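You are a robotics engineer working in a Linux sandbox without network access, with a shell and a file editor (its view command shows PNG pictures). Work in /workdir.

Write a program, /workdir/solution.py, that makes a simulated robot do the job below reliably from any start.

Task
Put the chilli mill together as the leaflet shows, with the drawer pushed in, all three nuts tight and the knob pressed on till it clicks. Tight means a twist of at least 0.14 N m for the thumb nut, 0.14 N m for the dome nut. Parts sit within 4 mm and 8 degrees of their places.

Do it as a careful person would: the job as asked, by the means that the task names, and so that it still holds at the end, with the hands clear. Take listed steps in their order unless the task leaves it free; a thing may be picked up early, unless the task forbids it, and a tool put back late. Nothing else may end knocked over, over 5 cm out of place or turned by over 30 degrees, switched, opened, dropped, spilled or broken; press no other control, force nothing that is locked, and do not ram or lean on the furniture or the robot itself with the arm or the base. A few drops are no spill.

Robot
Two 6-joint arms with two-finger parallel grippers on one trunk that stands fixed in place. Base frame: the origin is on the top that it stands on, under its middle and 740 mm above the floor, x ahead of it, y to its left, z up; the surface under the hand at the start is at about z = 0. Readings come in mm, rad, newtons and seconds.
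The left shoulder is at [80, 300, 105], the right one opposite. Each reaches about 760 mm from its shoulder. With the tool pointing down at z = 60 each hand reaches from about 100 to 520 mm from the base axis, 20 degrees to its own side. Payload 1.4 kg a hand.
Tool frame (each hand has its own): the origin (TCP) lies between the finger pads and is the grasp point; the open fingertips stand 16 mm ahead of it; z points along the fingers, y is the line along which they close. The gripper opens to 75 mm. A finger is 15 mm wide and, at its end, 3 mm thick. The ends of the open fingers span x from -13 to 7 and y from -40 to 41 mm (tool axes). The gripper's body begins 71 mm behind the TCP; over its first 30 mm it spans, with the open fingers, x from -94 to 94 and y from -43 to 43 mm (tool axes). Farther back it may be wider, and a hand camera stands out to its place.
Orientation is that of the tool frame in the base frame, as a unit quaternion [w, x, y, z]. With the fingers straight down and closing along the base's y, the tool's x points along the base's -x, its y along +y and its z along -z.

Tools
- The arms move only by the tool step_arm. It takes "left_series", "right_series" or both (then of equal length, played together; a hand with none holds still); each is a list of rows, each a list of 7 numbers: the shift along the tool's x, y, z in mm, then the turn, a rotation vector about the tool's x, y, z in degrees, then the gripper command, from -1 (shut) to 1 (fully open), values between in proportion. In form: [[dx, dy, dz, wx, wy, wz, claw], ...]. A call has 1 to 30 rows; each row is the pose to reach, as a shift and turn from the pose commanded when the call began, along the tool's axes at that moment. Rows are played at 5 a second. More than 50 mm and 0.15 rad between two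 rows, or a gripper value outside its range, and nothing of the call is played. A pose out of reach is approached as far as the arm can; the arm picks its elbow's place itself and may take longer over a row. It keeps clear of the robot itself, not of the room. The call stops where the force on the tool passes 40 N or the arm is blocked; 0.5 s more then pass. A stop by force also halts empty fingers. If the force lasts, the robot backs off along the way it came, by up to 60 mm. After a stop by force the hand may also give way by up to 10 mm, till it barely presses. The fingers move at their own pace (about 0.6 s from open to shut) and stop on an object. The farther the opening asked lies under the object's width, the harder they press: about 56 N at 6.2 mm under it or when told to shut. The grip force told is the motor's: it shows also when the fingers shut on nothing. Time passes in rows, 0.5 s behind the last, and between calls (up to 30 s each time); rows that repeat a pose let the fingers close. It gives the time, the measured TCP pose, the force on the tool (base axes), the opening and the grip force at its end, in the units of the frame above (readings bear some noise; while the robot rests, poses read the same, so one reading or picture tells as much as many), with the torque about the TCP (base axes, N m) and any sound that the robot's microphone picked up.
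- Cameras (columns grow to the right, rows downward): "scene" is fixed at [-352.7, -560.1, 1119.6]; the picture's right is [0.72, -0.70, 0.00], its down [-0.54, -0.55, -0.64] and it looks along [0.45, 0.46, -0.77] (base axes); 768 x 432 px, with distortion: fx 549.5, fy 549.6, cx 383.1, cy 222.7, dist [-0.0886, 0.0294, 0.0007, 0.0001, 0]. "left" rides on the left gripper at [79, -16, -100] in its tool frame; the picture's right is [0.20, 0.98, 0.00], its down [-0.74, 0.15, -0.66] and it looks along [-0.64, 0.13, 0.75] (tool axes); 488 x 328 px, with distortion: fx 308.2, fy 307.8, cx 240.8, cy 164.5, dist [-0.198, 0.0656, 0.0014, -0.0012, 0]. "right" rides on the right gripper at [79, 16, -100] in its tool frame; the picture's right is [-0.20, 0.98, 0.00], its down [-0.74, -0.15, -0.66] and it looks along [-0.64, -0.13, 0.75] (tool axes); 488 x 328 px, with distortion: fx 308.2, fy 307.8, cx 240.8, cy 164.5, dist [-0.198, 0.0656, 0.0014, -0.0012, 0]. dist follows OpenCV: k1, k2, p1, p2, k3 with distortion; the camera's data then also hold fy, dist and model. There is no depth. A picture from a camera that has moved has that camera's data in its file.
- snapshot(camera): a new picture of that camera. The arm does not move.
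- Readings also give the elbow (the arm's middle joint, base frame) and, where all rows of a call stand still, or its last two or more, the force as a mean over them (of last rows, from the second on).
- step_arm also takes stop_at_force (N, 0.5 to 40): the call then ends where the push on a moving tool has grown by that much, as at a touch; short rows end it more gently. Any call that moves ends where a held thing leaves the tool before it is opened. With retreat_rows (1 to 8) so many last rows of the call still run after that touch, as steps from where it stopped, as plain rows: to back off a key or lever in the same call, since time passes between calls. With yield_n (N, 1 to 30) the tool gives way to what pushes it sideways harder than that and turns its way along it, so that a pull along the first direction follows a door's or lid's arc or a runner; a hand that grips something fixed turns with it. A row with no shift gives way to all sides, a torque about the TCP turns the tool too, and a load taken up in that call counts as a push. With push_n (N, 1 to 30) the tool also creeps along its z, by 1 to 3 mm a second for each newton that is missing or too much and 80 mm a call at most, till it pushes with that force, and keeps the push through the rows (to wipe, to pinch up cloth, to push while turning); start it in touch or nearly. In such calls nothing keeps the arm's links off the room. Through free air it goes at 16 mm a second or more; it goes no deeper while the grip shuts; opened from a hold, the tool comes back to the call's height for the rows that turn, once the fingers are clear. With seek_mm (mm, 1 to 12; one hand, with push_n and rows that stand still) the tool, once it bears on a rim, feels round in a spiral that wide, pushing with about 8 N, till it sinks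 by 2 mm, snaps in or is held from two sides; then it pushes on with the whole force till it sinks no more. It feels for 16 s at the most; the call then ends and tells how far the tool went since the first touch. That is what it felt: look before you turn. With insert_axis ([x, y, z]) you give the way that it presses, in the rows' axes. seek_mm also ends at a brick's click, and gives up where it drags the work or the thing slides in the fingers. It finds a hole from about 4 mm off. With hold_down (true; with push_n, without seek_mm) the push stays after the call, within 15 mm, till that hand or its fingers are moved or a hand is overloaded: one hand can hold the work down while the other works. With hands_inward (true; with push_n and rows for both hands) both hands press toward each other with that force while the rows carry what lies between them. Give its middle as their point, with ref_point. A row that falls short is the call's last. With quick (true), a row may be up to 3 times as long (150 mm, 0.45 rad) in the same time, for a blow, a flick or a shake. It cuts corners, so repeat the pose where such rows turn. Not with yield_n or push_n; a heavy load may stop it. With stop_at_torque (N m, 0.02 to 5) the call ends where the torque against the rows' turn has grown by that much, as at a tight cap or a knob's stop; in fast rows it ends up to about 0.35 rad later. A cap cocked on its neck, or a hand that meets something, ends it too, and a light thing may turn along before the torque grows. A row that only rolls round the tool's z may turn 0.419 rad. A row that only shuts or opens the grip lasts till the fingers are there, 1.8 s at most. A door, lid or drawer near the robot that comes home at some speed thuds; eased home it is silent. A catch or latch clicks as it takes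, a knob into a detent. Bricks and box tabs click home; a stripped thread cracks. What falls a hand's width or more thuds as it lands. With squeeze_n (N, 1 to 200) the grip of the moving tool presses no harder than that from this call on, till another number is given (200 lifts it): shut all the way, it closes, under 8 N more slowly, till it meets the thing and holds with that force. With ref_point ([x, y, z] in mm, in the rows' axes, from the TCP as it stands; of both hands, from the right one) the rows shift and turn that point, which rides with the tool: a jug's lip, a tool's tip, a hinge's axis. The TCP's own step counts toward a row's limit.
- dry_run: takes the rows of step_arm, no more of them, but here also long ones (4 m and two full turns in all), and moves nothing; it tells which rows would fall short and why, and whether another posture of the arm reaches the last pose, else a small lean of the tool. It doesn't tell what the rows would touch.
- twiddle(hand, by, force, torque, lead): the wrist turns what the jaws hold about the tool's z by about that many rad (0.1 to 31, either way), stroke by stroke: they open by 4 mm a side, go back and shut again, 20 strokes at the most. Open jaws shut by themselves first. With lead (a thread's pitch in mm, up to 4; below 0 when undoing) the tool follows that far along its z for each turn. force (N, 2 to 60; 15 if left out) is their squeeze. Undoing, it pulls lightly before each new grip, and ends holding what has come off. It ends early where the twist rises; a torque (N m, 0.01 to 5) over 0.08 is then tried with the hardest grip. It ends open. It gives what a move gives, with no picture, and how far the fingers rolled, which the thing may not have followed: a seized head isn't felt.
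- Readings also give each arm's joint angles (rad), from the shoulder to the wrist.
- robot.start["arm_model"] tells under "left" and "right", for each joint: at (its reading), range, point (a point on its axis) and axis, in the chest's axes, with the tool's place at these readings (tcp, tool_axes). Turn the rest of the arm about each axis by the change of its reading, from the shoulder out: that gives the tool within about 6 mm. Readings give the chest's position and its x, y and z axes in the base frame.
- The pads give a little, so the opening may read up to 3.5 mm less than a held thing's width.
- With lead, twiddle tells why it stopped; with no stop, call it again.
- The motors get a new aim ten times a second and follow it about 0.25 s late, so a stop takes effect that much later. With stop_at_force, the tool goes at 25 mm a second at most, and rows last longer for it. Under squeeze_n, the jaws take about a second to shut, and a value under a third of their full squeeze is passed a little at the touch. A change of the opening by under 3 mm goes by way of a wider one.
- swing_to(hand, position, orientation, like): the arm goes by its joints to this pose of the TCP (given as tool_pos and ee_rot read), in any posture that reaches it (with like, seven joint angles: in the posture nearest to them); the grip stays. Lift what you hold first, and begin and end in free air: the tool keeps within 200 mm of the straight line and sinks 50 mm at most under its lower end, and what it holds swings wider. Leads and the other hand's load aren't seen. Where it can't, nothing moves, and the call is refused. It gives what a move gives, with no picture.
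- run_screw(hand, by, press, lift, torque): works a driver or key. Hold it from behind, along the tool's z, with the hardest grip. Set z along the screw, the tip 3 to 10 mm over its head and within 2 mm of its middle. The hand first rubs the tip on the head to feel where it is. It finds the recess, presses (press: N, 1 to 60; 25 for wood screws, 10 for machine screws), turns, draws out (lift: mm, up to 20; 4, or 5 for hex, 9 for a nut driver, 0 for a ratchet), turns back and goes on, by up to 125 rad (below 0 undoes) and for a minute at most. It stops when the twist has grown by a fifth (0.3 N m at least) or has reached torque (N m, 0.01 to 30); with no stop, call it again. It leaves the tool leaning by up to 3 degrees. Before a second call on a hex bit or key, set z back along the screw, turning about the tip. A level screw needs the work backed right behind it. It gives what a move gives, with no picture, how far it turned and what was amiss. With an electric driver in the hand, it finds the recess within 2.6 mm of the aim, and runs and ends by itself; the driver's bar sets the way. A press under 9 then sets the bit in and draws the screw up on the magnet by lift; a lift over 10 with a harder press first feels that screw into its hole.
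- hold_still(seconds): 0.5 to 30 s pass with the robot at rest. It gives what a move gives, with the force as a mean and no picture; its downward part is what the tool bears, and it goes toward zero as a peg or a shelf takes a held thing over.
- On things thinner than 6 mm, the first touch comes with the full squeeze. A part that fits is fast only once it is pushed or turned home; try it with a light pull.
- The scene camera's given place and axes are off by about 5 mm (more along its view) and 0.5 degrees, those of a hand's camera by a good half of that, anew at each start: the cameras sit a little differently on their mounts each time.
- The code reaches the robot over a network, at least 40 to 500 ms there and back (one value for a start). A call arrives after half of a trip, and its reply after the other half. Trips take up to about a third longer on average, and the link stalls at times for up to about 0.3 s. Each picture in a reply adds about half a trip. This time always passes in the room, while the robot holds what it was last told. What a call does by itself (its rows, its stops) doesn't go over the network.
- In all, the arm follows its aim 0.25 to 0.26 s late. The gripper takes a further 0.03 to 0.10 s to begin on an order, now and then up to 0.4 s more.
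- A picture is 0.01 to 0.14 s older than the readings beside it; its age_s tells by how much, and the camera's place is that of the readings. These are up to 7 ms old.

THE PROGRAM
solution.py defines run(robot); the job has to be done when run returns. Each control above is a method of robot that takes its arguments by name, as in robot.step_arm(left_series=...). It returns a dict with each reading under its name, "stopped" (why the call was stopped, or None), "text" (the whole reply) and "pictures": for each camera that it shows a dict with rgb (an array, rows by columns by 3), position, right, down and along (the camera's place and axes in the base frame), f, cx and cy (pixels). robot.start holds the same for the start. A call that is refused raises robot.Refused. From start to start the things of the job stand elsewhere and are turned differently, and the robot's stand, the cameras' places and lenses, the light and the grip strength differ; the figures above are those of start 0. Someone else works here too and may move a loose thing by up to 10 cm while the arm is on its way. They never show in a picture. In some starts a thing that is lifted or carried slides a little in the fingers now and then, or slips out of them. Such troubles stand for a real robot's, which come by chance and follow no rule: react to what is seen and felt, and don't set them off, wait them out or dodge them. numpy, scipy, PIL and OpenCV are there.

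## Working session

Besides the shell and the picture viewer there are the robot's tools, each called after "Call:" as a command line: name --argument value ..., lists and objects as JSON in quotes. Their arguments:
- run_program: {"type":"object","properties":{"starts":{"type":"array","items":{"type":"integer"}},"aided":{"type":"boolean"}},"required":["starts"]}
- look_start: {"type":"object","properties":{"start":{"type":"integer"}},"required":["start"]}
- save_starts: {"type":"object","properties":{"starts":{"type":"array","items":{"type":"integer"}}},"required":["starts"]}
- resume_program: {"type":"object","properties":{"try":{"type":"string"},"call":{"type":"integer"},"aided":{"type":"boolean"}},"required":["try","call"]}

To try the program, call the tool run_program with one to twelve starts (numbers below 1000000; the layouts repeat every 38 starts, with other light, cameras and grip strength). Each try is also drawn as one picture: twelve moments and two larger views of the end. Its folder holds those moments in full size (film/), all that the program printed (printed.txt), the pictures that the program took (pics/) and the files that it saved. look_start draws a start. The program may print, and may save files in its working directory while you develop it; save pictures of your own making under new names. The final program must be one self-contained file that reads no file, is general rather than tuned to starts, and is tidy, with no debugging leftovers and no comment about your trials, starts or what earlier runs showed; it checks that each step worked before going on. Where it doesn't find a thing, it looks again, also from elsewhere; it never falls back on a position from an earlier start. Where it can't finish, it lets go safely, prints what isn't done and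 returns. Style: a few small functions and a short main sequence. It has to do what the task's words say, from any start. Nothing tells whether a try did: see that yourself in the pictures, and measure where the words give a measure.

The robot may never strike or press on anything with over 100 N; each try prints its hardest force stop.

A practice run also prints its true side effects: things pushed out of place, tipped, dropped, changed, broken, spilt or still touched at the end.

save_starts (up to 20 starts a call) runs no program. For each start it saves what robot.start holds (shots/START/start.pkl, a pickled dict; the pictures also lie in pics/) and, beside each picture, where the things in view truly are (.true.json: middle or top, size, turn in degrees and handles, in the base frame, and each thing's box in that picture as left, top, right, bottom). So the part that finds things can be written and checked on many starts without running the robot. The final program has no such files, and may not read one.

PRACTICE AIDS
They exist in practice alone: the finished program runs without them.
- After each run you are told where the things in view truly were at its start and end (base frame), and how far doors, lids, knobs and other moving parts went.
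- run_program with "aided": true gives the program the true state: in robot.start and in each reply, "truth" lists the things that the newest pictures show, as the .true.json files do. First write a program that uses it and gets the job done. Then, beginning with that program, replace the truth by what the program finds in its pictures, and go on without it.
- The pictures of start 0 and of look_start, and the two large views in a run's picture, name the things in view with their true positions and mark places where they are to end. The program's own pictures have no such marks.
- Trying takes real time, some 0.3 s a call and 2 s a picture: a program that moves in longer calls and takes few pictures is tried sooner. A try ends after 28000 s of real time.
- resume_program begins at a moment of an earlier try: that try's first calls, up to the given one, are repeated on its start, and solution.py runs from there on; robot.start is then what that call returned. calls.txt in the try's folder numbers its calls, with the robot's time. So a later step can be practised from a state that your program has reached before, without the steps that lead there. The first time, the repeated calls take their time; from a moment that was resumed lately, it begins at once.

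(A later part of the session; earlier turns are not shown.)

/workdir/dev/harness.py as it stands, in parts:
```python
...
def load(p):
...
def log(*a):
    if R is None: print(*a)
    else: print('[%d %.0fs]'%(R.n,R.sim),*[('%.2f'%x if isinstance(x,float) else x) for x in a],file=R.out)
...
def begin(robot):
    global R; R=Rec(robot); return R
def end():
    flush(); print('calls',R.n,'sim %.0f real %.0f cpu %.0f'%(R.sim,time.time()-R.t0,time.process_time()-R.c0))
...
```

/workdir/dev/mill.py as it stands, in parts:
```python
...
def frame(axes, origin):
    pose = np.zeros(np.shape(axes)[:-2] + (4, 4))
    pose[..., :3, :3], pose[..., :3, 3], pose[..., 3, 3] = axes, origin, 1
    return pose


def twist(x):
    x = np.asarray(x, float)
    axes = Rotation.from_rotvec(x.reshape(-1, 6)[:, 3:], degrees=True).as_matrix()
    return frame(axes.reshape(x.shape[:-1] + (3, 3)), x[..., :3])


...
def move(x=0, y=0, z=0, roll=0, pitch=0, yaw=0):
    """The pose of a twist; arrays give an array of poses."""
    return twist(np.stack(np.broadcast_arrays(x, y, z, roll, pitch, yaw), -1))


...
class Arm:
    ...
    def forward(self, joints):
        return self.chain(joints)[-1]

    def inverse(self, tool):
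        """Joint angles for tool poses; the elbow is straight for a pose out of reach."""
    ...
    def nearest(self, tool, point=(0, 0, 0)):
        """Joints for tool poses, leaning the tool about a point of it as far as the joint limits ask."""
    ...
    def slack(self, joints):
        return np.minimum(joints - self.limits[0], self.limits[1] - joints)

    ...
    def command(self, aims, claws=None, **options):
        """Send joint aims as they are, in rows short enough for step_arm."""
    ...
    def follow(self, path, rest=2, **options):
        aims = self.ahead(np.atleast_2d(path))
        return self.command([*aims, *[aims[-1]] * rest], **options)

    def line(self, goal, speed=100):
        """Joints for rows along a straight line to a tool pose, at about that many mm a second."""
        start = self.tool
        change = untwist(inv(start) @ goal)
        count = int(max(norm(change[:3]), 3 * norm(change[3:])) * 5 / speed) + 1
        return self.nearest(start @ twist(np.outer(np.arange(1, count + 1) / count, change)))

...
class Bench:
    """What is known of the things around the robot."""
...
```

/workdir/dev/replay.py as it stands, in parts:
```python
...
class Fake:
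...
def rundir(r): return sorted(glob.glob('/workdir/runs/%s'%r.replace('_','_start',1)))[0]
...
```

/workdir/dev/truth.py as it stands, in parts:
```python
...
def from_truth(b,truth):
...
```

```bash
cd /workdir/dev; cat > cl.py <<'E'
"""cl.py run lo hi : raw calls"""
import sys; sys.path.insert(0,'/workdir/dev')
from replay import *
import pickle
def calls(r):
    L=[]
    with open(r+'/log.pkl','rb') as f:
        while True:
            try: e=pickle.load(f)
            except Exception: break
            if L: e[2].pop('pictures',None)
            L.append(e)
    return L
def pose(rep,s): return frame(Rotation.from_quat(np.roll(rep[s+'_ee_rot'],-1)).as_matrix(),rep[s+'_tool_pos'])
if __name__=='__main__':
  np.set_printoptions(precision=1)
  for spec in sys.argv[1:]:
    r,lo,hi=spec.split(':'); L=calls(rundir(r)); b=Bench(Fake(L[0][2])); cmd={s:pose(L[0][2],s) for s in ('left','right')}; print(r)
    for n,(name,k,rep,_) in enumerate(L[:int(hi)+1]):
        if name=='snapshot' or n==0: continue
        s=k.get('hand') or ('left' if 'left_series' in k else 'right'); a=b.arms[s=='right']
        if name=='swing_to': cmd[s]=frame(Rotation.from_quat(np.roll(k['orientation'],-1)).as_matrix(),k['position'])
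        elif name=='step_arm': cmd[s]=cmd[s]@twist(k[s+'_series'][-1][:6])
        if n>=int(lo) and s+'_ee_rot' in rep:
            P=pose(rep,s); q=a.inverse(P); print(n,s[0],len(k.get(s+'_series',[])),'at',P[:3,3],'off',(P-cmd[s])[:3,3],((q-a.inverse(cmd[s]))*1000).round(0).astype(int),'F',np.array(rep[s+'_contact_force']),'w',rep[s+'_width'],'slack %.2f'%a.slack(q).min(),(rep['stopped'] or '')[:40])
        if rep.get('stopped'): cmd[s]=pose(rep,s)
E
OPENBLAS_NUM_THREADS=1 python cl.py 016_10:72:77 016_3:135:140 016_4:173:177 016_33:82:86 016_26:35:38 016_19:62:81 | sed 's/  */ /g'
```

```text
016_10
72 r 4 at [179. 197.5 59.3] off [ -1.7 -5. -27.9] [ 2 38 31 -18 3 1] F [ 0.3 0.2 -2.1] w 35.6 slack 0.91 
74 r 15 at [315.6 95.8 229.8] off [ 1. -2.8 0.5] [ -3 -25 42 -22 8 6] F [-1.3 -2.6 -2.2] w 35.6 slack 0.09 
76 r 13 at [316.3 98.2 209.2] off [ 0.6 -2.5 -14.4] [ 0 22 9 15 13 8] F [2. 1.9 0.8] w 35.6 slack 0.22 
77 r 12 at [315.8 98.1 207.9] off [ 0.1 -2.6 -15.7] [-1 18 21 8 10 5] F [ 1. 1.3 -0.7] w 35.6 slack 0.22 
016_3
135 r 4 at [ 399.9 -188.2 80.5] off [ -6.8 -3.3 -19. ] [ 0 29 31 -7 0 -2] F [-0.1 -0.4 -3.2] w 57.2 slack 0.79 
137 r 19 at [312.5 -1. 254.9] off [ 0.5 -6.6 -4.6] [ -5 -14 30 -3 21 13] F [-1.9 -2.9 -4. ] w 57.2 slack 0.27 
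139 r 13 at [314.8 -0.2 240.7] off [ -0.4 -2.3 -12.7] [ 0 24 5 22 9 1] F [ 1.3 0. -1. ] w 57.2 slack 0.32 
140 r 12 at [314.9 0.2 244. ] off [ -0.3 -2.8 -14.5] [-1 26 8 24 8 0] F [ 0.5 1.3 -0.6] w 57.2 slack 0.33 
016_4
174 r 21 at [308.5 101.6 230.6] off [-1.8 1.1 1.5] [ 1 -13 19 -17 -12 -8] F [-2.3 -2.9 -3.4] w 32.5 slack 0.38 
176 r 13 at [311. 97.8 213.8] off [-1.8 0. -7.6] [ 4 11 5 7 3 1] F [-0.7 -0.8 -1.9] w 32.5 slack 0.44 
177 r 12 at [312.1 97.5 214.4] off [ -1.4 -0.3 -10. ] [ 3 15 6 9 2 1] F [ 0.2 0. -0.5] w 32.5 slack 0.44 
016_33
83 l 17 at [318.3 -68.1 224.3] off [ 0.8 2.2 -1.6] [ 9 -18 39 -21 16 13] F [-2.3 2.9 -4.2] w 35.6 slack 0.17 
85 l 13 at [315.5 -66.1 207. ] off [ -0.5 2.2 -14.2] [ 3 32 -4 27 3 3] F [ 1.8 -1.8 -0.3] w 35.6 slack 0.22 
86 l 12 at [315.2 -66. 206.7] off [ -0.8 2.3 -14.5] [ 2 21 16 12 1 2] F [ 0.7 -0.6 -2.2] w 35.6 slack 0.23 
016_26
35 l 13 at [311.1 -83.7 154.6] off [-2.5 4.6 -4.1] [ 2 3 8 17 2 0] F [-2.2 2. -3.3] w 11.1 slack 0.26 
37 l 13 at [312.2 -86.4 147.6] off [ -4. 2.8 -13.2] [-3 19 14 13 1 0] F [ 1.2 -1.5 -1.3] w 11.1 slack 0.31 
38 l 12 at [313.6 -87.9 149.8] off [ -3.8 1.7 -15.7] [-5 23 17 8 0 -1] F [-0.1 1. -3.1] w 11.1 slack 0.32 
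016_19
62 r 2 at [ 225.2 -356.2 254.1] off [ 0.1 -4.2 4.7] [-16 -6 -13 -5 0 -29] F [-0.8 0.2 0.5] w 62.0 slack 0.06 
63 l 13 at [218.8 355.5 249.8] off [5.6 2.6 5. ] [-17 3 -16 -18 -27 -23] F [ 0.9 -1.3 2.4] w 26.4 slack 0.05 
64 r 26 at [177.7 81.6 70.9] off [ 2.3 -2.1 9.9] [ -6 -19 -15 28 1 -4] F [ 0.2 -0.4 1.7] w 62.0 slack 0.92 
66 r 15 at [194.4 99.7 29.3] off [-1.5 -3.1 -2.3] [ 2 2 1 13 -1 0] F [-0.7 0. 0.1] w 62.0 slack 1.10 
68 r 13 at [196.4 102.1 30.2] off [-1.2 -2.9 -2. ] [ 1 1 2 11 1 1] F [0.4 1.7 0.4] w 62.0 slack 1.12 
70 r 2 at [196.6 102.1 30.1] off [-1.6 -1.7 -1. ] [ 3 2 -2 12 2 1] F [-0.1 0.5 -0.8] w 35.2 slack 1.12 
71 r 4 at [196.4 100.1 54.8] off [ -1.5 -5.6 -20.5] [ -1 28 34 -24 -2 0] F [-0.8 -0.3 -1.8] w 35.2 slack 1.01 
73 r 17 at [321.9 -8.2 226.3] off [ 4.2 -5.3 -6.1] [-16 -12 41 -24 4 -1] F [-1.8 -1.7 -3.9] w 35.2 slack 0.21 
75 r 14 at [315.1 -5.8 215.4] off [ -1.1 -4.3 -10.6] [-3 11 18 12 10 5] F [ 1.3 0.5 -1.6] w 35.2 slack 0.28 
76 r 13 at [315. -2.3 220.7] off [-1.5 -2.4 -9.6] [ 1 10 16 8 9 4] F [ 0.2 -0.8 -2.3] w 35.2 slack 0.29 
78 r 15 at [315.9 -0.5 225.3] off [-1.2 -1.4 -6.9] [ 2 11 5 11 8 2] F [-1.2 -0.9 -1.7] w 35.2 slack 0.29 
80 r 21 at [318.6 0.6 122.1] off [ 0.1 -1.3 0.5] [ 0 -3 0 5 6 -3] F [-0.3 -0.5 -1.7] w 35.2 slack 0.76 
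81 r 13 at [317.8 1.5 122. ] off [0.3 0.3 3.4] [ 3 -8 -3 1 7 -2] F [-0.6 -1.3 -0.4] w 35.2 slack 0.76 
```

```bash
cd /workdir/dev; grep -E 'load|RELEA|TROUB|plan|STEP' ../runs/016_start19/out.txt | sed -E 's/([0-9]\.[0-9])[0-9]/\1/g; s/ +/ /g' | cut -c1-130 | head -22;  grep -E 'load|RELEA|TROUB|plan|STEP' ../runs/016_start3/out.txt | sed -E 's/([0-9]\.[0-9])[0-9]/\1/g; s/ +/ /g' | cut -c1-150 | tail -n +8 | head -50
```

```text
[18 30s] STEP 1 spindle
[18 30s] plan ['spindle'] -> left 0.0 tilt 15 az -40
[33 56s] load spindle [ 80.6 143.7 27.7 -0.4 -0.3 -0.4] spindle[395. 156. 99.] y-90 t0
[35 60s] load spindle [-4.4 2.6 91.8 0.4 0.2 -1.1] spindle[312. 12. 162.] y-90 t2
[37 63s] load spindle [-4.9 3.1 79.5 1.1 1.3 -0.4] spindle[313. 11. 150.] y-89 t3
[40 71s] load spindle [-0.7 -0.5 79.9 0.4 0.2 -0.0] spindle[316. 8. 150.] y-89 t2
[42 76s] load spindle [ 0.2 -1.3 83.5 0.0 0.1 0.0] spindle[317. 8. 154.] y-89 t2
[44 82s] load spindle [-0.5 0. 82.1 0.3 0.3 -0.0] spindle[316. 9. 153.] y-89 t2
[47 92s] load spindle [ 0.2 0.2 69.7 -0.4 -0.8 0.0] spindle[315. 10. 140.] y-89 t1
[49 97s] load spindle [ 1.5 0.6 85.2 -0.2 -0.2 -0.2] spindle[317. 10. 156.] y-89 t2
[51 100s] load spindle [ 0.3 1.3 85.3 -0.0 0.0 -0.0] spindle[316. 11. 156.] y-89 t2
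[53 104s] load spindle [ 0.7 -0.8 86.3 -0.3 -0.1 0.2] spindle[317. 9. 157.] y-88 t2
[55 108s] load spindle [ 0.6 -0.9 84.9 -0.0 0.0 0.1] spindle[317. 8. 155.] y-89 t2
[58 116s] load spindle [ 0.1 -0.5 69.2 -0. -1.2 -0.6] spindle[315. 9. 140.] y-89 t1
[61 120s] RELEASED spindle spindle[314. 10. 137.] y-89 t0
[61 120s] STEP 2 burr ring
[61 120s] plan ['burr ring'] -> right 2.0 tilt 38 az 90
[72 143s] load burr ring [-118.7 103.0 23.9 -0.8 0.2 128.2] spindle[350. 56. 96.] y-35 t90
[74 148s] load burr ring [ 6.7 -7.9 194.1 1.5 4.3 178.3] spindle[350. 56. 96.] y-35 t90 ring[321. 4. 214.] y88 t3
[77 155s] load burr ring [ -0.4 -1.6 188.8 1.1 1.5 179.7] spindle[350. 56. 96.] y-35 t90 ring[312. 12. 208.] y89 t1
[79 159s] load burr ring [ 0.2 0.4 193.6 -0.0 -0.2 -179.8 ] spindle[350. 56. 96.] y-35 t90 ring[313. 14. 213.] y90 t0
[81 167s] TROUBLE the right arm does not get to its place
[43 76s] load spindle [-0.5 -0.4 79.6 0.4 0.6 -0.0] spindle[315. 9. 151.] y-88 t1
[46 85s] load spindle [ 1.3 -0.5 70.9 -0.9 -1.4 0.4] spindle[314. 11. 142.] y-88 t1
[48 90s] load spindle [ 0.7 -2.1 89.6 -0.9 -0.8 0.0] spindle[315. 9. 160.] y-89 t0
[50 93s] load spindle [-0.9 1.0 83.7 0.1 0.2 -0.0] spindle[314. 11. 155.] y-89 t1
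[52 98s] load spindle [-0.9 0.9 83.5 0.2 0.3 -0.1] spindle[314. 11. 154.] y-88 t1
[54 102s] load spindle [-0.4 0.3 83.6 0.0 0.1 0.0] spindle[315. 10. 154.] y-88 t1
[57 112s] load spindle [ 0.4 -0.4 66.1 -0.2 -0.6 -0.1] spindle[314. 10. 137.] y-88 t0
[60 116s] RELEASED spindle spindle[315. 10. 137.] y-88 t0
[60 116s] STEP 2 burr ring
[60 116s] plan ['burr ring'] -> left 6.8 tilt 8 az -90
[68 129s] load burr ring [ 110.1 9.1 31.0 0.1 -0.4 -145.9] spindle[315. 10. 137.] y-88 t0
[70 134s] load burr ring [ 44.3 160.9 21.5 -1.6 4.2 -179.6] spindle[315. 10. 137.] y-88 t0
[72 138s] load burr ring [ 47.4 160.2 5.6 0.9 -0.2 179.9] spindle[315. 10. 137.] y-88 t0
[74 141s] load burr ring [ 47.2 159.9 3.3 0.9 -0.1 179.8] spindle[315. 10. 137.] y-88 t0
[76 145s] load burr ring [ 48.0 159.4 3.1 0.7 0.0 179.9 ] spindle[315. 10. 137.] y-88 t0
[80 149s] plan ['burr ring'] -> left 1.6 tilt 38 az -0
[88 162s] load burr ring [ 46.4 163.0 27.0 -0.1 -0.9 179.7] spindle[315. 10. 137.] y-88 t0
[90 165s] load burr ring [ -0.8 -1.3 197.9 -1.3 1.1 -179.9] spindle[315. 10. 137.] y-88 t0 ring[313. 9. 217.] y90 t2
[93 172s] load burr ring [ -1.4 -0.8 189.4 1.3 -1.2 179.6] spindle[315. 10. 137.] y-88 t0 ring[312. 9. 208.] y90 t2
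[95 176s] load burr ring [ -0.2 -0.9 191.6 -0.8 0.5 -179.9] spindle[315. 10. 137.] y-88 t0 ring[313. 9. 211.] y90 t1
[97 181s] load burr ring [ -1.9 2.2 82.7 2.2 -0.7 179.6] spindle[315. 10. 137.] y-88 t0 ring[313. 13. 101.] y90 t1
[99 184s] load burr ring [ 1.3 1.7 83.1 -0.5 0.1 -180. ] spindle[315. 10. 137.] y-88 t0 ring[316. 12. 102.] y90 t0
[101 188s] load burr ring [ 1.4 0.5 84.4 -0.1 0.3 179.9] spindle[315. 10. 137.] y-88 t0 ring[316. 11. 103.] y90 t1
[103 192s] load burr ring [ 0.2 0.3 84.5 0.3 -0.0 -179.9] spindle[315. 10. 137.] y-88 t0 ring[315. 11. 103.] y91 t1
[106 200s] load burr ring [ 0.9 -0.7 74.4 -0.0 0.1 179.9] spindle[319. 10. 137.] y-88 t4 ring[315. 10. 93.] y90 t1
[109 202s] RELEASED burr ring spindle[315. 10. 137.] y-87 t0 ring[315. 10. 91.] y90 t0
[109 202s] STEP 3 hopper
[109 202s] plan ['hopper'] -> right 0.4 tilt 38 az 80
[121 226s] TROUBLE the hopper is not in the fingers
[126 232s] plan ['hopper'] -> right 0.4 tilt 38 az 70
[136 249s] load hopper [ 86.0 -197.8 23.0 0.2 1.9 81.8] spindle[315. 10. 137.] y-87 t0
[138 254s] load hopper [ -4.3 -4.7 195.9 -2.4 -2.4 -179.4] spindle[312. 10. 137.] y-86 t2 hopper[312. 6. 235.] y90 t2
[140 260s] TROUBLE the right arm does not get to its place
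[143 268s] load hopper [ 26.8 -212.9 17.2 0.9 0.4 60.2] spindle[315. 10. 137.] y-84 t0
[145 272s] load hopper [ 26.0 -217.8 3.4 0.5 0.5 56.9 ] spindle[315. 10. 137.] y-84 t0
[147 275s] load hopper [ 26.9 -220.1 0.6 0.3 1.3 60.2 ] spindle[315. 10. 137.] y-84 t0
[149 278s] load hopper [ 27.9 -220.1 2.3 0.2 0.9 60.1] spindle[315. 10. 137.] y-84 t0
[151 282s] load hopper [ 29.1 -220.8 4.0 -0.0 0.5 60.0] spindle[315. 10. 137.] y-84 t0
[155 286s] plan ['hopper'] -> right 0.4 tilt 38 az 30
[163 302s] load hopper [ 26.6 -218.4 26.2 0.9 0.9 60.3] spindle[315. 10. 137.] y-84 t0
[165 308s] load hopper [ -5.5 -3.9 188.5 -1.7 0.9 0.2 ] spindle[315. 10. 137.] y-84 t0 hopper[307. 9. 227.] y-89 t2
[167 314s] TROUBLE the right arm does not get to its place
[170 319s] load hopper [ 23.8 -219.3 19.8 0.5 0.9 30.3 ] spindle[322. -34. 96.] y5 t90
[173 326s] load hopper [ 25.2 -223.2 1.9 -0.1 1.0 29.9] spindle[322. -34. 96.] y5 t90
[175 330s] load hopper [ 27.1 -221.7 3.3 -0.0 0.6 29.8] spindle[322. -34. 96.] y5 t90
[177 333s] load hopper [ 27.5 -221.2 4.2 -0.0 0.4 29.9] spindle[322. -34. 96.] y5 t90
[179 337s] load hopper [ 27.8 -220.7 4.9 -0.0 0.3 30.1 ] spindle[322. -34. 96.] y5 t90
```

```bash
cd /workdir/dev; cat > /tmp/s.py <<'E'
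import sys; sys.path.insert(0,'/workdir/dev')
from cl import *
D=[]
for ri,r in enumerate(sorted(glob.glob('/workdir/runs/01[456]_start*'))):
    L=calls(r); b=Bench(Fake(L[0][2])); cmd={s:pose(L[0][2],s) for s in ('left','right')}; rd=dict(cmd)
    for n,(name,k,rep,_) in enumerate(L):
        if name in('snapshot','dry_run') or n==0: continue
        s=k.get('hand') or ('left' if 'left_series' in k else 'right'); a=b.arms[s=='right']
        if name=='swing_to': cmd[s]=frame(Rotation.from_quat(np.roll(k['orientation'],-1)).as_matrix(),k['position'])
        elif name=='step_arm':
            A=a.inverse(cmd[s]@twist(np.array(k[s+'_series'])[:,:6])); cmd[s]=cmd[s]@twist(k[s+'_series'][-1][:6]); q=a.inverse(pose(rep,s)); q0=a.inverse(rd[s])
            shake=len(A)>=12 and abs(A[-3,1]-A[-4,1])>.04 and (A[-3,1]-A[-4,1])*(A[-4,1]-A[-5,1])<0
            if not rep['stopped'] and 'reach' not in rep['text'] and 'quick' not in k and a.slack(A[-1]).min()>.05:
                back=A[max(len(A)-5,0)]; way=np.where(abs(A[-1]-back)>.012,np.sign(A[-1]-back),0)*(abs(q-q0)>.02) if len(A)>3 else 0*q
                D.append((ri*2+(s=='right'),shake,q,q-A[-1],way,rep[s+'_gripper_force']>10,np.array(rep[s+'_contact_force']),a.lengths))
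        rd[s]=pose(rep,s)
        if rep.get('stopped'): cmd[s]=pose(rep,s)
pickle.dump(D,open('/tmp/D.pkl','wb'))
E
OPENBLAS_NUM_THREADS=1 python /tmp/s.py; cat > /tmp/s2.py <<'E'
import pickle,numpy as np
np.set_printoptions(precision=1,suppress=True,linewidth=150)
D=pickle.load(open('/tmp/D.pkl','rb')); g,sh,Q,E,W,ld,F,Ln=map(np.array,zip(*D)); E=E*1000
reach=Ln*np.cos(np.cumsum(Q[:,1:4],-1))*(1,1,2); lever=np.cumsum(reach[:,::-1],-1)[:,::-1]/300
def rob(X,y):
    w=np.ones(len(y))
    for _ in range(20):
        c=np.linalg.lstsq(X*w[:,None],y*w,rcond=None)[0]; r=y-X@c; w=1/np.sqrt(1+(r/5)**2)
    return c,r
for j in range(6):
    lv=lever[:,j-1] if 1<=j<=3 else 0*Q[:,0]; pit=np.cumsum(Q[:,1:4],1)[:,2]
    m=(~sh)&(W[:,j]!=0); c,r=rob(np.c_[np.ones(len(lv)),lv,-W[:,j],-W[:,j]*abs(lv)][m],E[m,j])
    per=[rob(np.c_[np.ones((g[m]==i).sum()),-W[m,j][g[m]==i]],r[g[m]==i])[0] for i in set(g[m]) if (g[m]==i).sum()>14]
    print(j,'move',m.sum(),c,'mad %.1f'%(1.48*np.median(abs(r))),'per arm sd',np.std(per,0))
    m=sh&(np.linalg.norm(F,axis=1)<6); c,r=rob(np.c_[np.ones(len(lv)),lv,Q[:,3]-1,Q[:,2]-1.5][m],E[m,j]); per=[np.median(r[g[m]==i]) for i in set(g[m]) if (g[m]==i).sum()>8]
    print('   shake',m.sum(),c,'mad %.1f'%(1.48*np.median(abs(r))),'per arm sd %.1f'%np.std(per),'lever',np.percentile(lv[m],[10,50,90]))
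E
python /tmp/s2.py
```

```text
0 move 450 [0.4 0.  7.  0. ] mad 3.2 per arm sd [0.3 0.3]
   shake 455 [ 1.7  0.  -3.3 -0.9] mad 2.9 per arm sd 3.9 lever [ 0.  0. -0.]
1 move 543 [-5.8  7.9  2.7 16.2] mad 4.6 per arm sd [1.2 1.6]
   shake 455 [ 53.5 -36.8 -20.4 -23.9] mad 6.7 per arm sd 6.6 lever [0.9 1.2 1.6]
2 move 574 [-16.3  22.4   7.6  12. ] mad 7.0 per arm sd [3.4 3.6]
   shake 455 [ 1.6  0.4 -1.3 -6.7] mad 5.4 per arm sd 13.1 lever [0.9 1.  1.1]
3 move 480 [-4.1 26.3 14.7 49.7] mad 9.9 per arm sd [5.7 3.4]
   shake 455 [-2.5 58.  10.4  5.6] mad 6.3 per arm sd 4.1 lever [0.  0.2 0.2]
4 move 357 [-2.6  0.  22.1  0. ] mad 8.1 per arm sd [2.  3.9]
   shake 455 [ 2.9  0.   0.5 -0.7] mad 3.0 per arm sd 3.1 lever [ 0.  0. -0.]
5 move 457 [-6.1  0.  22.   0. ] mad 12.6 per arm sd [4.8 6.1]
   shake 455 [ 1.5  0.  -0.3 -0. ] mad 2.4 per arm sd 3.9 lever [ 0.  0. -0.]
```

```bash
cd /workdir/dev; cat > ../solution.py <<'E'
import os; os.environ['OPENBLAS_NUM_THREADS']='1'
import sys; sys.path.insert(0,'/workdir/dev')
from exp import *
import pickle
def lead(a,q,s):
    reach=a.lengths*np.cos(np.cumsum(q[...,1:4],-1))*(1,1,2); lv=np.zeros(q.shape); lv[...,1:4]=np.cumsum(reach[...,::-1],-1)[...,::-1]/300
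    sag=np.array([0,-5.8,-16.3,-4.1,0,0])+np.array([0,7.9,22.4,26.3,0,0])*lv; drag=np.array([7,2.7,7.6,14.7,20,17])+np.array([0,16.2,12,49.7,0,0])*abs(lv)
    return (s*drag-sag)/1000
def run(robot):
    b=Bench(H.begin(robot)); from_truth(b,robot.start['truth']); rng=np.random.default_rng(H.START); a=b.arms[0]; out=[]
    trim=np.zeros((2,6)); gain={0:1.,1:.7,2:1.,3:.7}[H.START%4]; rest=1 if H.START%4<2 else 2
    try:
      for k in range(6):
        T=move(rng.uniform(230,400),rng.uniform(200,420),rng.uniform(170,230) if k%2 else rng.uniform(110,130),yaw=rng.uniform(-50,50))@move(pitch=180-rng.uniform(25,45))
        a.follow(np.linspace(a.read,a.nearest(T),8)[1:])
        for j in range(5):
            T=move(*rng.normal(0,1,3)*(14 if j==0 else 2.5))@T; path=a.line(T,60); q=path[-1]; row=[]
            for it in range(5):
                way=np.diff(path,axis=0,prepend=a.read[None]); s=np.clip(way/.0015,-1,1)
                aims=path+lead(a,path,s)+np.where(s>0,trim[1],trim[0])*abs(s)+trim.mean(0)*(1-abs(s))
                q0=a.read; a.command([*aims]+[aims[-1]]*rest); miss=q-a.read; s=s[-1]
                for d,m in ((0,s<=-1),(1,s>=1)): trim[d]+=np.where(m,gain*miss,0)
                e=(a.forward(a.read)-a.forward(q))[:3,3]; row.append(norm(e)); out.append((k,j,it,q,q0,a.read,aims[-1],s)); path=q[None]
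                if norm(e)<.7: break
            log(k,j,np.array(row),(trim*1000).round(0).ravel())
      pickle.dump(out,open('creep.pkl','wb'))
    finally: H.end()
E
```

```text
(no output)
```

Call:
run_program --starts '[12,17,18,3]' --aided true

```text
start 12: the program ran to its end; ended at 118 s after 107 calls; force stops 0; side effects: none; picture: runs/017_start12/film.png
truly, at the start (base frame, mm): mill drawer middle [420.0, 198.0, 31.0], turned 25.0 degrees; burr spindle middle [395.0, 55.0, 71.0], turned -90.0 degrees; burr ring middle [190.0, -144.0, 19.0], turned -144.0 degrees; mill hopper middle [391.0, -399.0, 39.0], turned 179.0 degrees; hopper lid middle [170.0, 232.0, 19.0], turned -82.0 degrees; spacer ring middle [202.0, 29.0, 16.0], turned 127.0 degrees; mill crank middle [192.0, -240.0, 23.0], turned 116.0 degrees; thumb nut middle [126.0, -201.0, 8.0], turned -164.0 degrees; thumb nut middle [422.0, -337.0, 18.0], turned 107.0 degrees; crank knob middle [447.0, -118.0, 28.0], turned 67.0 degrees; mill case middle [310.0, -90.0, 59.0], turned -90.0 degrees; white prep board middle [335.0, -90.0, 5.0], turned -90.0 degrees; leaflet middle [620.0, -103.0, 133.0], turned -89.0 degrees; brown drumette middle [270.0, -538.0, 18.0], turned -176.0 degrees; yellow drumette middle [270.0, -599.0, 19.0], turned -2.0 degrees; oblong dish middle [270.0, -600.0, 6.0], turned 180.0 degrees
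truly, at the end (base frame, mm): mill drawer middle [420.0, 198.0, 31.0], turned 25.0 degrees; burr spindle middle [395.0, 55.0, 71.0], turned -90.0 degrees; burr ring middle [190.0, -144.0, 19.0], turned -144.0 degrees; mill hopper middle [391.0, -399.0, 39.0], turned 179.0 degrees; hopper lid middle [170.0, 232.0, 19.0], turned -82.0 degrees; spacer ring middle [202.0, 29.0, 16.0], turned 127.0 degrees; mill crank middle [192.0, -240.0, 23.0], turned 116.0 degrees; thumb nut middle [126.0, -201.0, 8.0], turned -164.0 degrees; thumb nut middle [422.0, -337.0, 18.0], turned 107.0 degrees; crank knob middle [447.0, -118.0, 28.0], turned 67.0 degrees; mill case middle [310.0, -90.0, 59.0], turned -90.0 degrees; white prep board middle [335.0, -90.0, 5.0], turned -90.0 degrees; leaflet middle [620.0, -103.0, 133.0], turned -89.0 degrees; brown drumette middle [270.0, -538.0, 18.0], turned -176.0 degrees; yellow drumette middle [270.0, -599.0, 19.0], turned -2.0 degrees; oblong dish middle [270.0, -600.0, 6.0], turned 180.0 degrees
calls 107 sim 118 real 109 cpu 1

start 17: the program ran to its end; ended at 115 s after 102 calls; force stops 0; side effects: none; picture: runs/017_start17/film.png
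truly, at the start (base frame, mm): mill drawer middle [300.0, 261.0, 31.0], turned 28.0 degrees; burr spindle middle [395.0, 55.0, 71.0], turned -90.0 degrees; burr ring middle [136.0, 56.0, 9.0], turned 144.0 degrees; mill hopper middle [349.0, -254.0, 39.0], turned 26.0 degrees; hopper lid middle [241.0, 121.0, 21.0], turned -78.0 degrees; spacer ring middle [395.0, 218.0, 16.0], turned -168.0 degrees; mill crank middle [156.0, -421.0, 20.0], turned 142.0 degrees; thumb nut middle [473.0, -192.0, 18.0], turned -64.0 degrees; thumb nut middle [412.0, -14.0, 18.0], turned 27.0 degrees; dome nut middle [207.0, -87.0, 20.0], turned 61.0 degrees; crank knob middle [152.0, -250.0, 13.0], turned -85.0 degrees; mill case middle [310.0, -90.0, 59.0], turned -90.0 degrees; white prep board middle [335.0, -90.0, 5.0], turned -90.0 degrees; leaflet middle [611.0, -87.0, 133.0], turned -89.0 degrees; brown drumette middle [270.0, -538.0, 18.0], turned -176.0 degrees; yellow drumette middle [270.0, -599.0, 19.0], turned -2.0 degrees
truly, at the end (base frame, mm): mill drawer middle [300.0, 261.0, 31.0], turned 28.0 degrees; burr spindle middle [395.0, 55.0, 71.0], turned -90.0 degrees; burr ring middle [136.0, 56.0, 9.0], turned 144.0 degrees; mill hopper middle [349.0, -254.0, 39.0], turned 26.0 degrees; hopper lid middle [241.0, 121.0, 21.0], turned -78.0 degrees; spacer ring middle [395.0, 218.0, 16.0], turned -168.0 degrees; mill crank middle [156.0, -421.0, 20.0], turned 142.0 degrees; thumb nut middle [473.0, -192.0, 18.0], turned -64.0 degrees; thumb nut middle [412.0, -14.0, 18.0], turned 27.0 degrees; dome nut middle [207.0, -87.0, 20.0], turned 61.0 degrees; crank knob middle [152.0, -250.0, 13.0], turned -85.0 degrees; mill case middle [310.0, -90.0, 59.0], turned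 -90.0 degrees; white prep board middle [335.0, -90.0, 5.0], turned -90.0 degrees; leaflet middle [611.0, -87.0, 133.0], turned -89.0 degrees; brown drumette middle [270.0, -538.0, 18.0], turned -176.0 degrees; yellow drumette middle [270.0, -599.0, 19.0], turned -2.0 degrees
calls 102 sim 114 real 110 cpu 1

start 18: the program ran to its end; ended at 207 s after 131 calls; force stops 0; side effects: none; picture: runs/017_start18/film.png
truly, at the start (base frame, mm): mill drawer middle [341.0, 235.0, 31.0], turned -127.0 degrees; burr spindle middle [395.0, 55.0, 71.0], turned -90.0 degrees; burr ring middle [143.0, -188.0, 9.0], turned 19.0 degrees; mill hopper middle [345.0, -393.0, 39.0], turned -178.0 degrees; hopper lid middle [169.0, 137.0, 19.0], turned 147.0 degrees; spacer ring middle [170.0, -108.0, 14.0], turned 53.0 degrees; mill crank middle [119.0, 24.0, 13.0], turned 113.0 degrees; thumb nut middle [450.0, -156.0, 18.0], turned 104.0 degrees; thumb nut middle [205.0, -248.0, 18.0], turned -32.0 degrees; dome nut middle [456.0, -338.0, 20.0], turned 57.0 degrees; crank knob middle [491.0, -260.0, 28.0], turned 88.0 degrees; mill case middle [310.0, -90.0, 59.0], turned -90.0 degrees; white prep board middle [335.0, -90.0, 5.0], turned -90.0 degrees; leaflet middle [616.0, -93.0, 133.0], turned -90.0 degrees; brown drumette middle [270.0, -538.0, 18.0], turned -176.0 degrees; yellow drumette middle [270.0, -599.0, 19.0], turned -2.0 degrees
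truly, at the end (base frame, mm): mill drawer middle [341.0, 235.0, 31.0], turned -127.0 degrees; burr spindle middle [395.0, 55.0, 71.0], turned -90.0 degrees; burr ring middle [143.0, -188.0, 9.0], turned 19.0 degrees; mill hopper middle [345.0, -393.0, 39.0], turned -178.0 degrees; hopper lid middle [169.0, 137.0, 19.0], turned 147.0 degrees; spacer ring middle [170.0, -108.0, 14.0], turned 53.0 degrees; mill crank middle [119.0, 24.0, 13.0], turned 113.0 degrees; thumb nut middle [450.0, -156.0, 18.0], turned 104.0 degrees; thumb nut middle [205.0, -248.0, 18.0], turned -32.0 degrees; dome nut middle [456.0, -338.0, 20.0], turned 57.0 degrees; crank knob middle [491.0, -260.0, 28.0], turned 88.0 degrees; mill case middle [310.0, -90.0, 59.0], turned -90.0 degrees; white prep board middle [335.0, -90.0, 5.0], turned -90.0 degrees; leaflet middle [616.0, -93.0, 133.0], turned -90.0 degrees; brown drumette middle [270.0, -538.0, 18.0], turned -176.0 degrees; yellow drumette middle [270.0, -599.0, 19.0], turned -2.0 degrees
calls 131 sim 207 real 192 cpu 1

start 3: the program ran to its end; ended at 143 s after 111 calls; force stops 0; side effects: none; picture: runs/017_start3/film.png
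truly, at the start (base frame, mm): mill drawer middle [356.0, 293.0, 31.0], turned -19.0 degrees; burr spindle middle [395.0, 155.0, 71.0], turned -90.0 degrees; burr ring middle [426.0, 21.0, 19.0], turned 124.0 degrees; mill hopper middle [413.0, -183.0, 39.0], turned -13.0 degrees; hopper lid middle [136.0, 112.0, 11.0], turned 91.0 degrees; spacer ring middle [445.0, 148.0, 16.0], turned 170.0 degrees; mill crank middle [240.0, -268.0, 23.0], turned -57.0 degrees; thumb nut middle [188.0, 11.0, 18.0], turned 27.0 degrees; thumb nut middle [438.0, -76.0, 18.0], turned 5.0 degrees; dome nut middle [142.0, -85.0, 10.0], turned 4.0 degrees; crank knob middle [402.0, -328.0, 28.0], turned -103.0 degrees; yellow drumette middle [270.0, -499.0, 19.0], turned -2.0 degrees; oblong dish middle [270.0, -500.0, 6.0], turned 180.0 degrees; mill case middle [310.0, 10.0, 59.0], turned -90.0 degrees; white prep board middle [335.0, 10.0, 5.0], turned -90.0 degrees; red drumette middle [270.0, -562.0, 18.0], turned 176.0 degrees
truly, at the end (base frame, mm): mill drawer middle [356.0, 293.0, 31.0], turned -19.0 degrees; burr spindle middle [395.0, 155.0, 71.0], turned -90.0 degrees; burr ring middle [426.0, 21.0, 19.0], turned 124.0 degrees; mill hopper middle [413.0, -183.0, 39.0], turned -13.0 degrees; hopper lid middle [136.0, 112.0, 11.0], turned 91.0 degrees; spacer ring middle [445.0, 148.0, 16.0], turned 170.0 degrees; mill crank middle [240.0, -268.0, 23.0], turned -57.0 degrees; thumb nut middle [188.0, 11.0, 18.0], turned 27.0 degrees; thumb nut middle [438.0, -76.0, 18.0], turned 5.0 degrees; dome nut middle [142.0, -85.0, 10.0], turned 4.0 degrees; crank knob middle [402.0, -328.0, 28.0], turned -103.0 degrees; mill case middle [310.0, 10.0, 59.0], turned -90.0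 degrees; yellow drumette middle [270.0, -499.0, 19.0], turned -2.0 degrees; oblong dish middle [270.0, -500.0, 6.0], turned 180.0 degrees; white prep board middle [335.0, 10.0, 5.0], turned -90.0 degrees; red drumette middle [270.0, -562.0, 18.0], turned 176.0 degrees
calls 111 sim 143 real 133 cpu 1
```

```bash
cd /workdir; for s in 12 18; do cut -c1-110 runs/017_start$s/out.txt | sed -E 's/([0-9]\.[0-9])[0-9]/\1/g; s/ +/ /g; s/\. / /g; s/^\[[0-9]+ [0-9]+s\]//' | head -20; done; cat > /tmp/s2.py <<'E'
import pickle,numpy as np,re
np.set_printoptions(precision=1,suppress=True,linewidth=150)
for s in (12,17,18,3):
    R=[np.array(re.findall(r'\[([^\]]*)\]',l)[1].split(),float) for l in open(f'/workdir/runs/017_start{s}/out.txt') if l.count('[')==3]
    M=np.array([np.r_[r,[r[-1]]*(5-len(r))] for r in R]); print(s,'median',np.median(M,0),'p90',np.percentile(M,90,axis=0))
E
python /tmp/s2.py
```

```text
 0 0 [0.6] [ 0 -9 0 -7 0 0 0 0 7 0 0 -9.]
 0 1 [0.7 1.8 2.1 1.0 1.9] [ 0 -8 5 2 4 2 -0 -3 2 -5 -1 -4.]
 0 2 [0.9 1.6 0.6] [ 1 -8 2 0 6 4 -2 -3 2 -5 -2 2.]
 0 3 [2.0 1.0 0.2] [ 3 -11 2 -3 6 -1 4 -2 5 -5 -1 -2.]
 0 4 [0.8 0.2] [ -1 -11 2 0 6 6 4 -2 5 -4 -1 -1.]
 1 0 [3.0 0.9 1.2 1.4 1.4] [-3 -2 4 10 3 3 0 -1 3 -7 -1 -1.]
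 1 1 [1.8 1.7 1.1 0.9 0.6] [ 4 -6 11 8 11 5 -4 -3 8 -8 -3 -5.]
 1 2 [1.7 1.1 0.5] [ 4 -4 8 6 13 8 -4 -0 4 -8 -6 -4.]
 1 3 [1.0 0.6] [-2 -4 8 6 10 1 -4 -0 4 -8 -6 -4.]
 1 4 [0.4] [-2 -4 6 6 10 1 -4 -0 4 -6 -6 -4.]
 2 0 [0.7 0.2] [-9 -4 6 10 -3 -5 -4 -0 3 -5 -6 -4.]
 2 1 [1.6 1.4 1.6 0.7 0.8] [-1 -3 5 10 3 1 -1 -1 2 -6 -6 -5.]
 2 2 [0.7 0.2 ] [-1 -3 6 15 3 1 -0 -4 -3 -6 1 -5.]
 2 3 [0.7 0.3] [-1 -3 8 9 1 1 1 -4 -2 -6 -2 -6.]
 2 4 [1.1 1.1 0.6] [-1 -3 8 9 -2 1 5 -5 -2 -6 -2 -3.]
 3 0 [4.4 1.3 1.1 1.3 0.9] [ 5 5 11 13 -2 7 -1 -3 3 -10 -5 -3.]
 3 1 [4.1 0.5] [-6 -1 13 13 -4 -5 -1 -3 2 -9 -5 -3.]
 3 2 [1.4 2.0 0.8 1.4 0.6] [ -6 -1 10 13 -4 4 -2 -3 2 -10 -7 -2.]
 3 3 [0.4] [-6 -1 8 13 -4 4 0 -2 2 -9 -4 -2.]
 3 4 [0.8 2.5 2.0 1.9 1.7] [ 2 -4 13 13 -1 2 -5 -4 7 -8 -3 -2.]
 0 0 [2.1 2.2 1.4 1.1 0.6] [ 5 -1 -1 6 4 3 1 -1 7 -3 -0 -3.]
 0 1 [2.1 1.5 2.7 1.6 0.8 ] [ 5 0 1 -3 5 3 1 -1 6 -7 -1 -0.]
 0 2 [2.2 1.4 1.3 1.7 0.9] [ 9 3 2 4 3 7 -1 -4 6 -11 -4 -2.]
 0 3 [3.9 0.7 0.9 1.3 0.2] [ 3 2 8 4 5 2 -1 -3 4 -5 -2 -2.]
 0 4 [1.9 1.6 1.8 1.1 0.8] [ 4 1 9 6 5 10 -4 -7 4 -10 -2 -4.]
 1 0 [3.3 0.7 0.9 0.2] [ 4 -1 8 9 5 10 6 -5 4 -2 -2 1.]
 1 1 [1.3 0.9 1.5 1.4 0.7] [ 1 -3 8 9 5 4 -3 -5 3 -3 -3 -11.]
 1 2 [1.3 0.7 1.2 1.6 1.4] [ 5 1 8 8 5 11 -7 2 3 -3 -3 -8.]
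 1 3 [2.1 1.3 1.2 0.7 0.7] [ 1 0 3 6 5 5 -7 -2 0 -3 -3 -8.]
 1 4 [1.5 1.0 0.6] [ 2 -1 2 -2 2 3 -7 -1 0 -3 -3 -8.]
 2 0 [4.6 2.2 1.6 1.7 3.5] [ 5 0 9 13 6 4 -4 -6 5 -7 -6 -3.]
 2 1 [0.8 1.0 0.2 ] [ 4 0 5 13 9 4 -4 -4 3 -6 -6 -3.]
 2 2 [1.1 1.0 0.7 0.9 0.7] [ 7 -1 6 14 8 4 2 -4 1 -6 -0 -4.]
 2 3 [2.5 0.8 0.3] [ 7 -5 6 13 8 4 1 -14 1 -6 -4 -2.]
 2 4 [1.3 1.0 1.6 0.6] [ 2 -5 6 16 2 0 -2 -9 3 -4 -4 -2.]
 3 0 [3.3 1.3 0.7 0.6] [ 4 -5 12 8 3 1 -4 -3 5 -11 -4 -2.]
 3 1 [2.9 1.2 0.9 0.6] [ 1 -6 7 9 4 5 -4 -3 11 -13 -6 -2.]
 3 2 [1.4 1.5 2.3 1.1 0.9] [ 1 4 14 9 7 5 -6 -8 5 -13 -9 -5.]
 3 3 [1.1 0.7 0.5] [ 1 4 13 8 7 5 -5 -8 2 -13 -8 -5.]
 3 4 [0.6] [ 0 4 13 14 6 2 -5 -5 -0 -13 -8 -5.]
12 median [1.1 1.1 0.7 0.6 0.6] p90 [3.  1.7 1.6 2.  1.6]
17 median [1.9 0.9 0.7 0.6 0.6] p90 [3.3 2.1 1.6 1.9 1. ]
18 median [2.  1.1 1.  0.9 0.7] p90 [3.3 1.9 2.4 1.7 1.2]
3 median [1.3 0.9 0.7 0.7 0.7] p90 [2.2 2.1 1.6 1.5 1. ]
```

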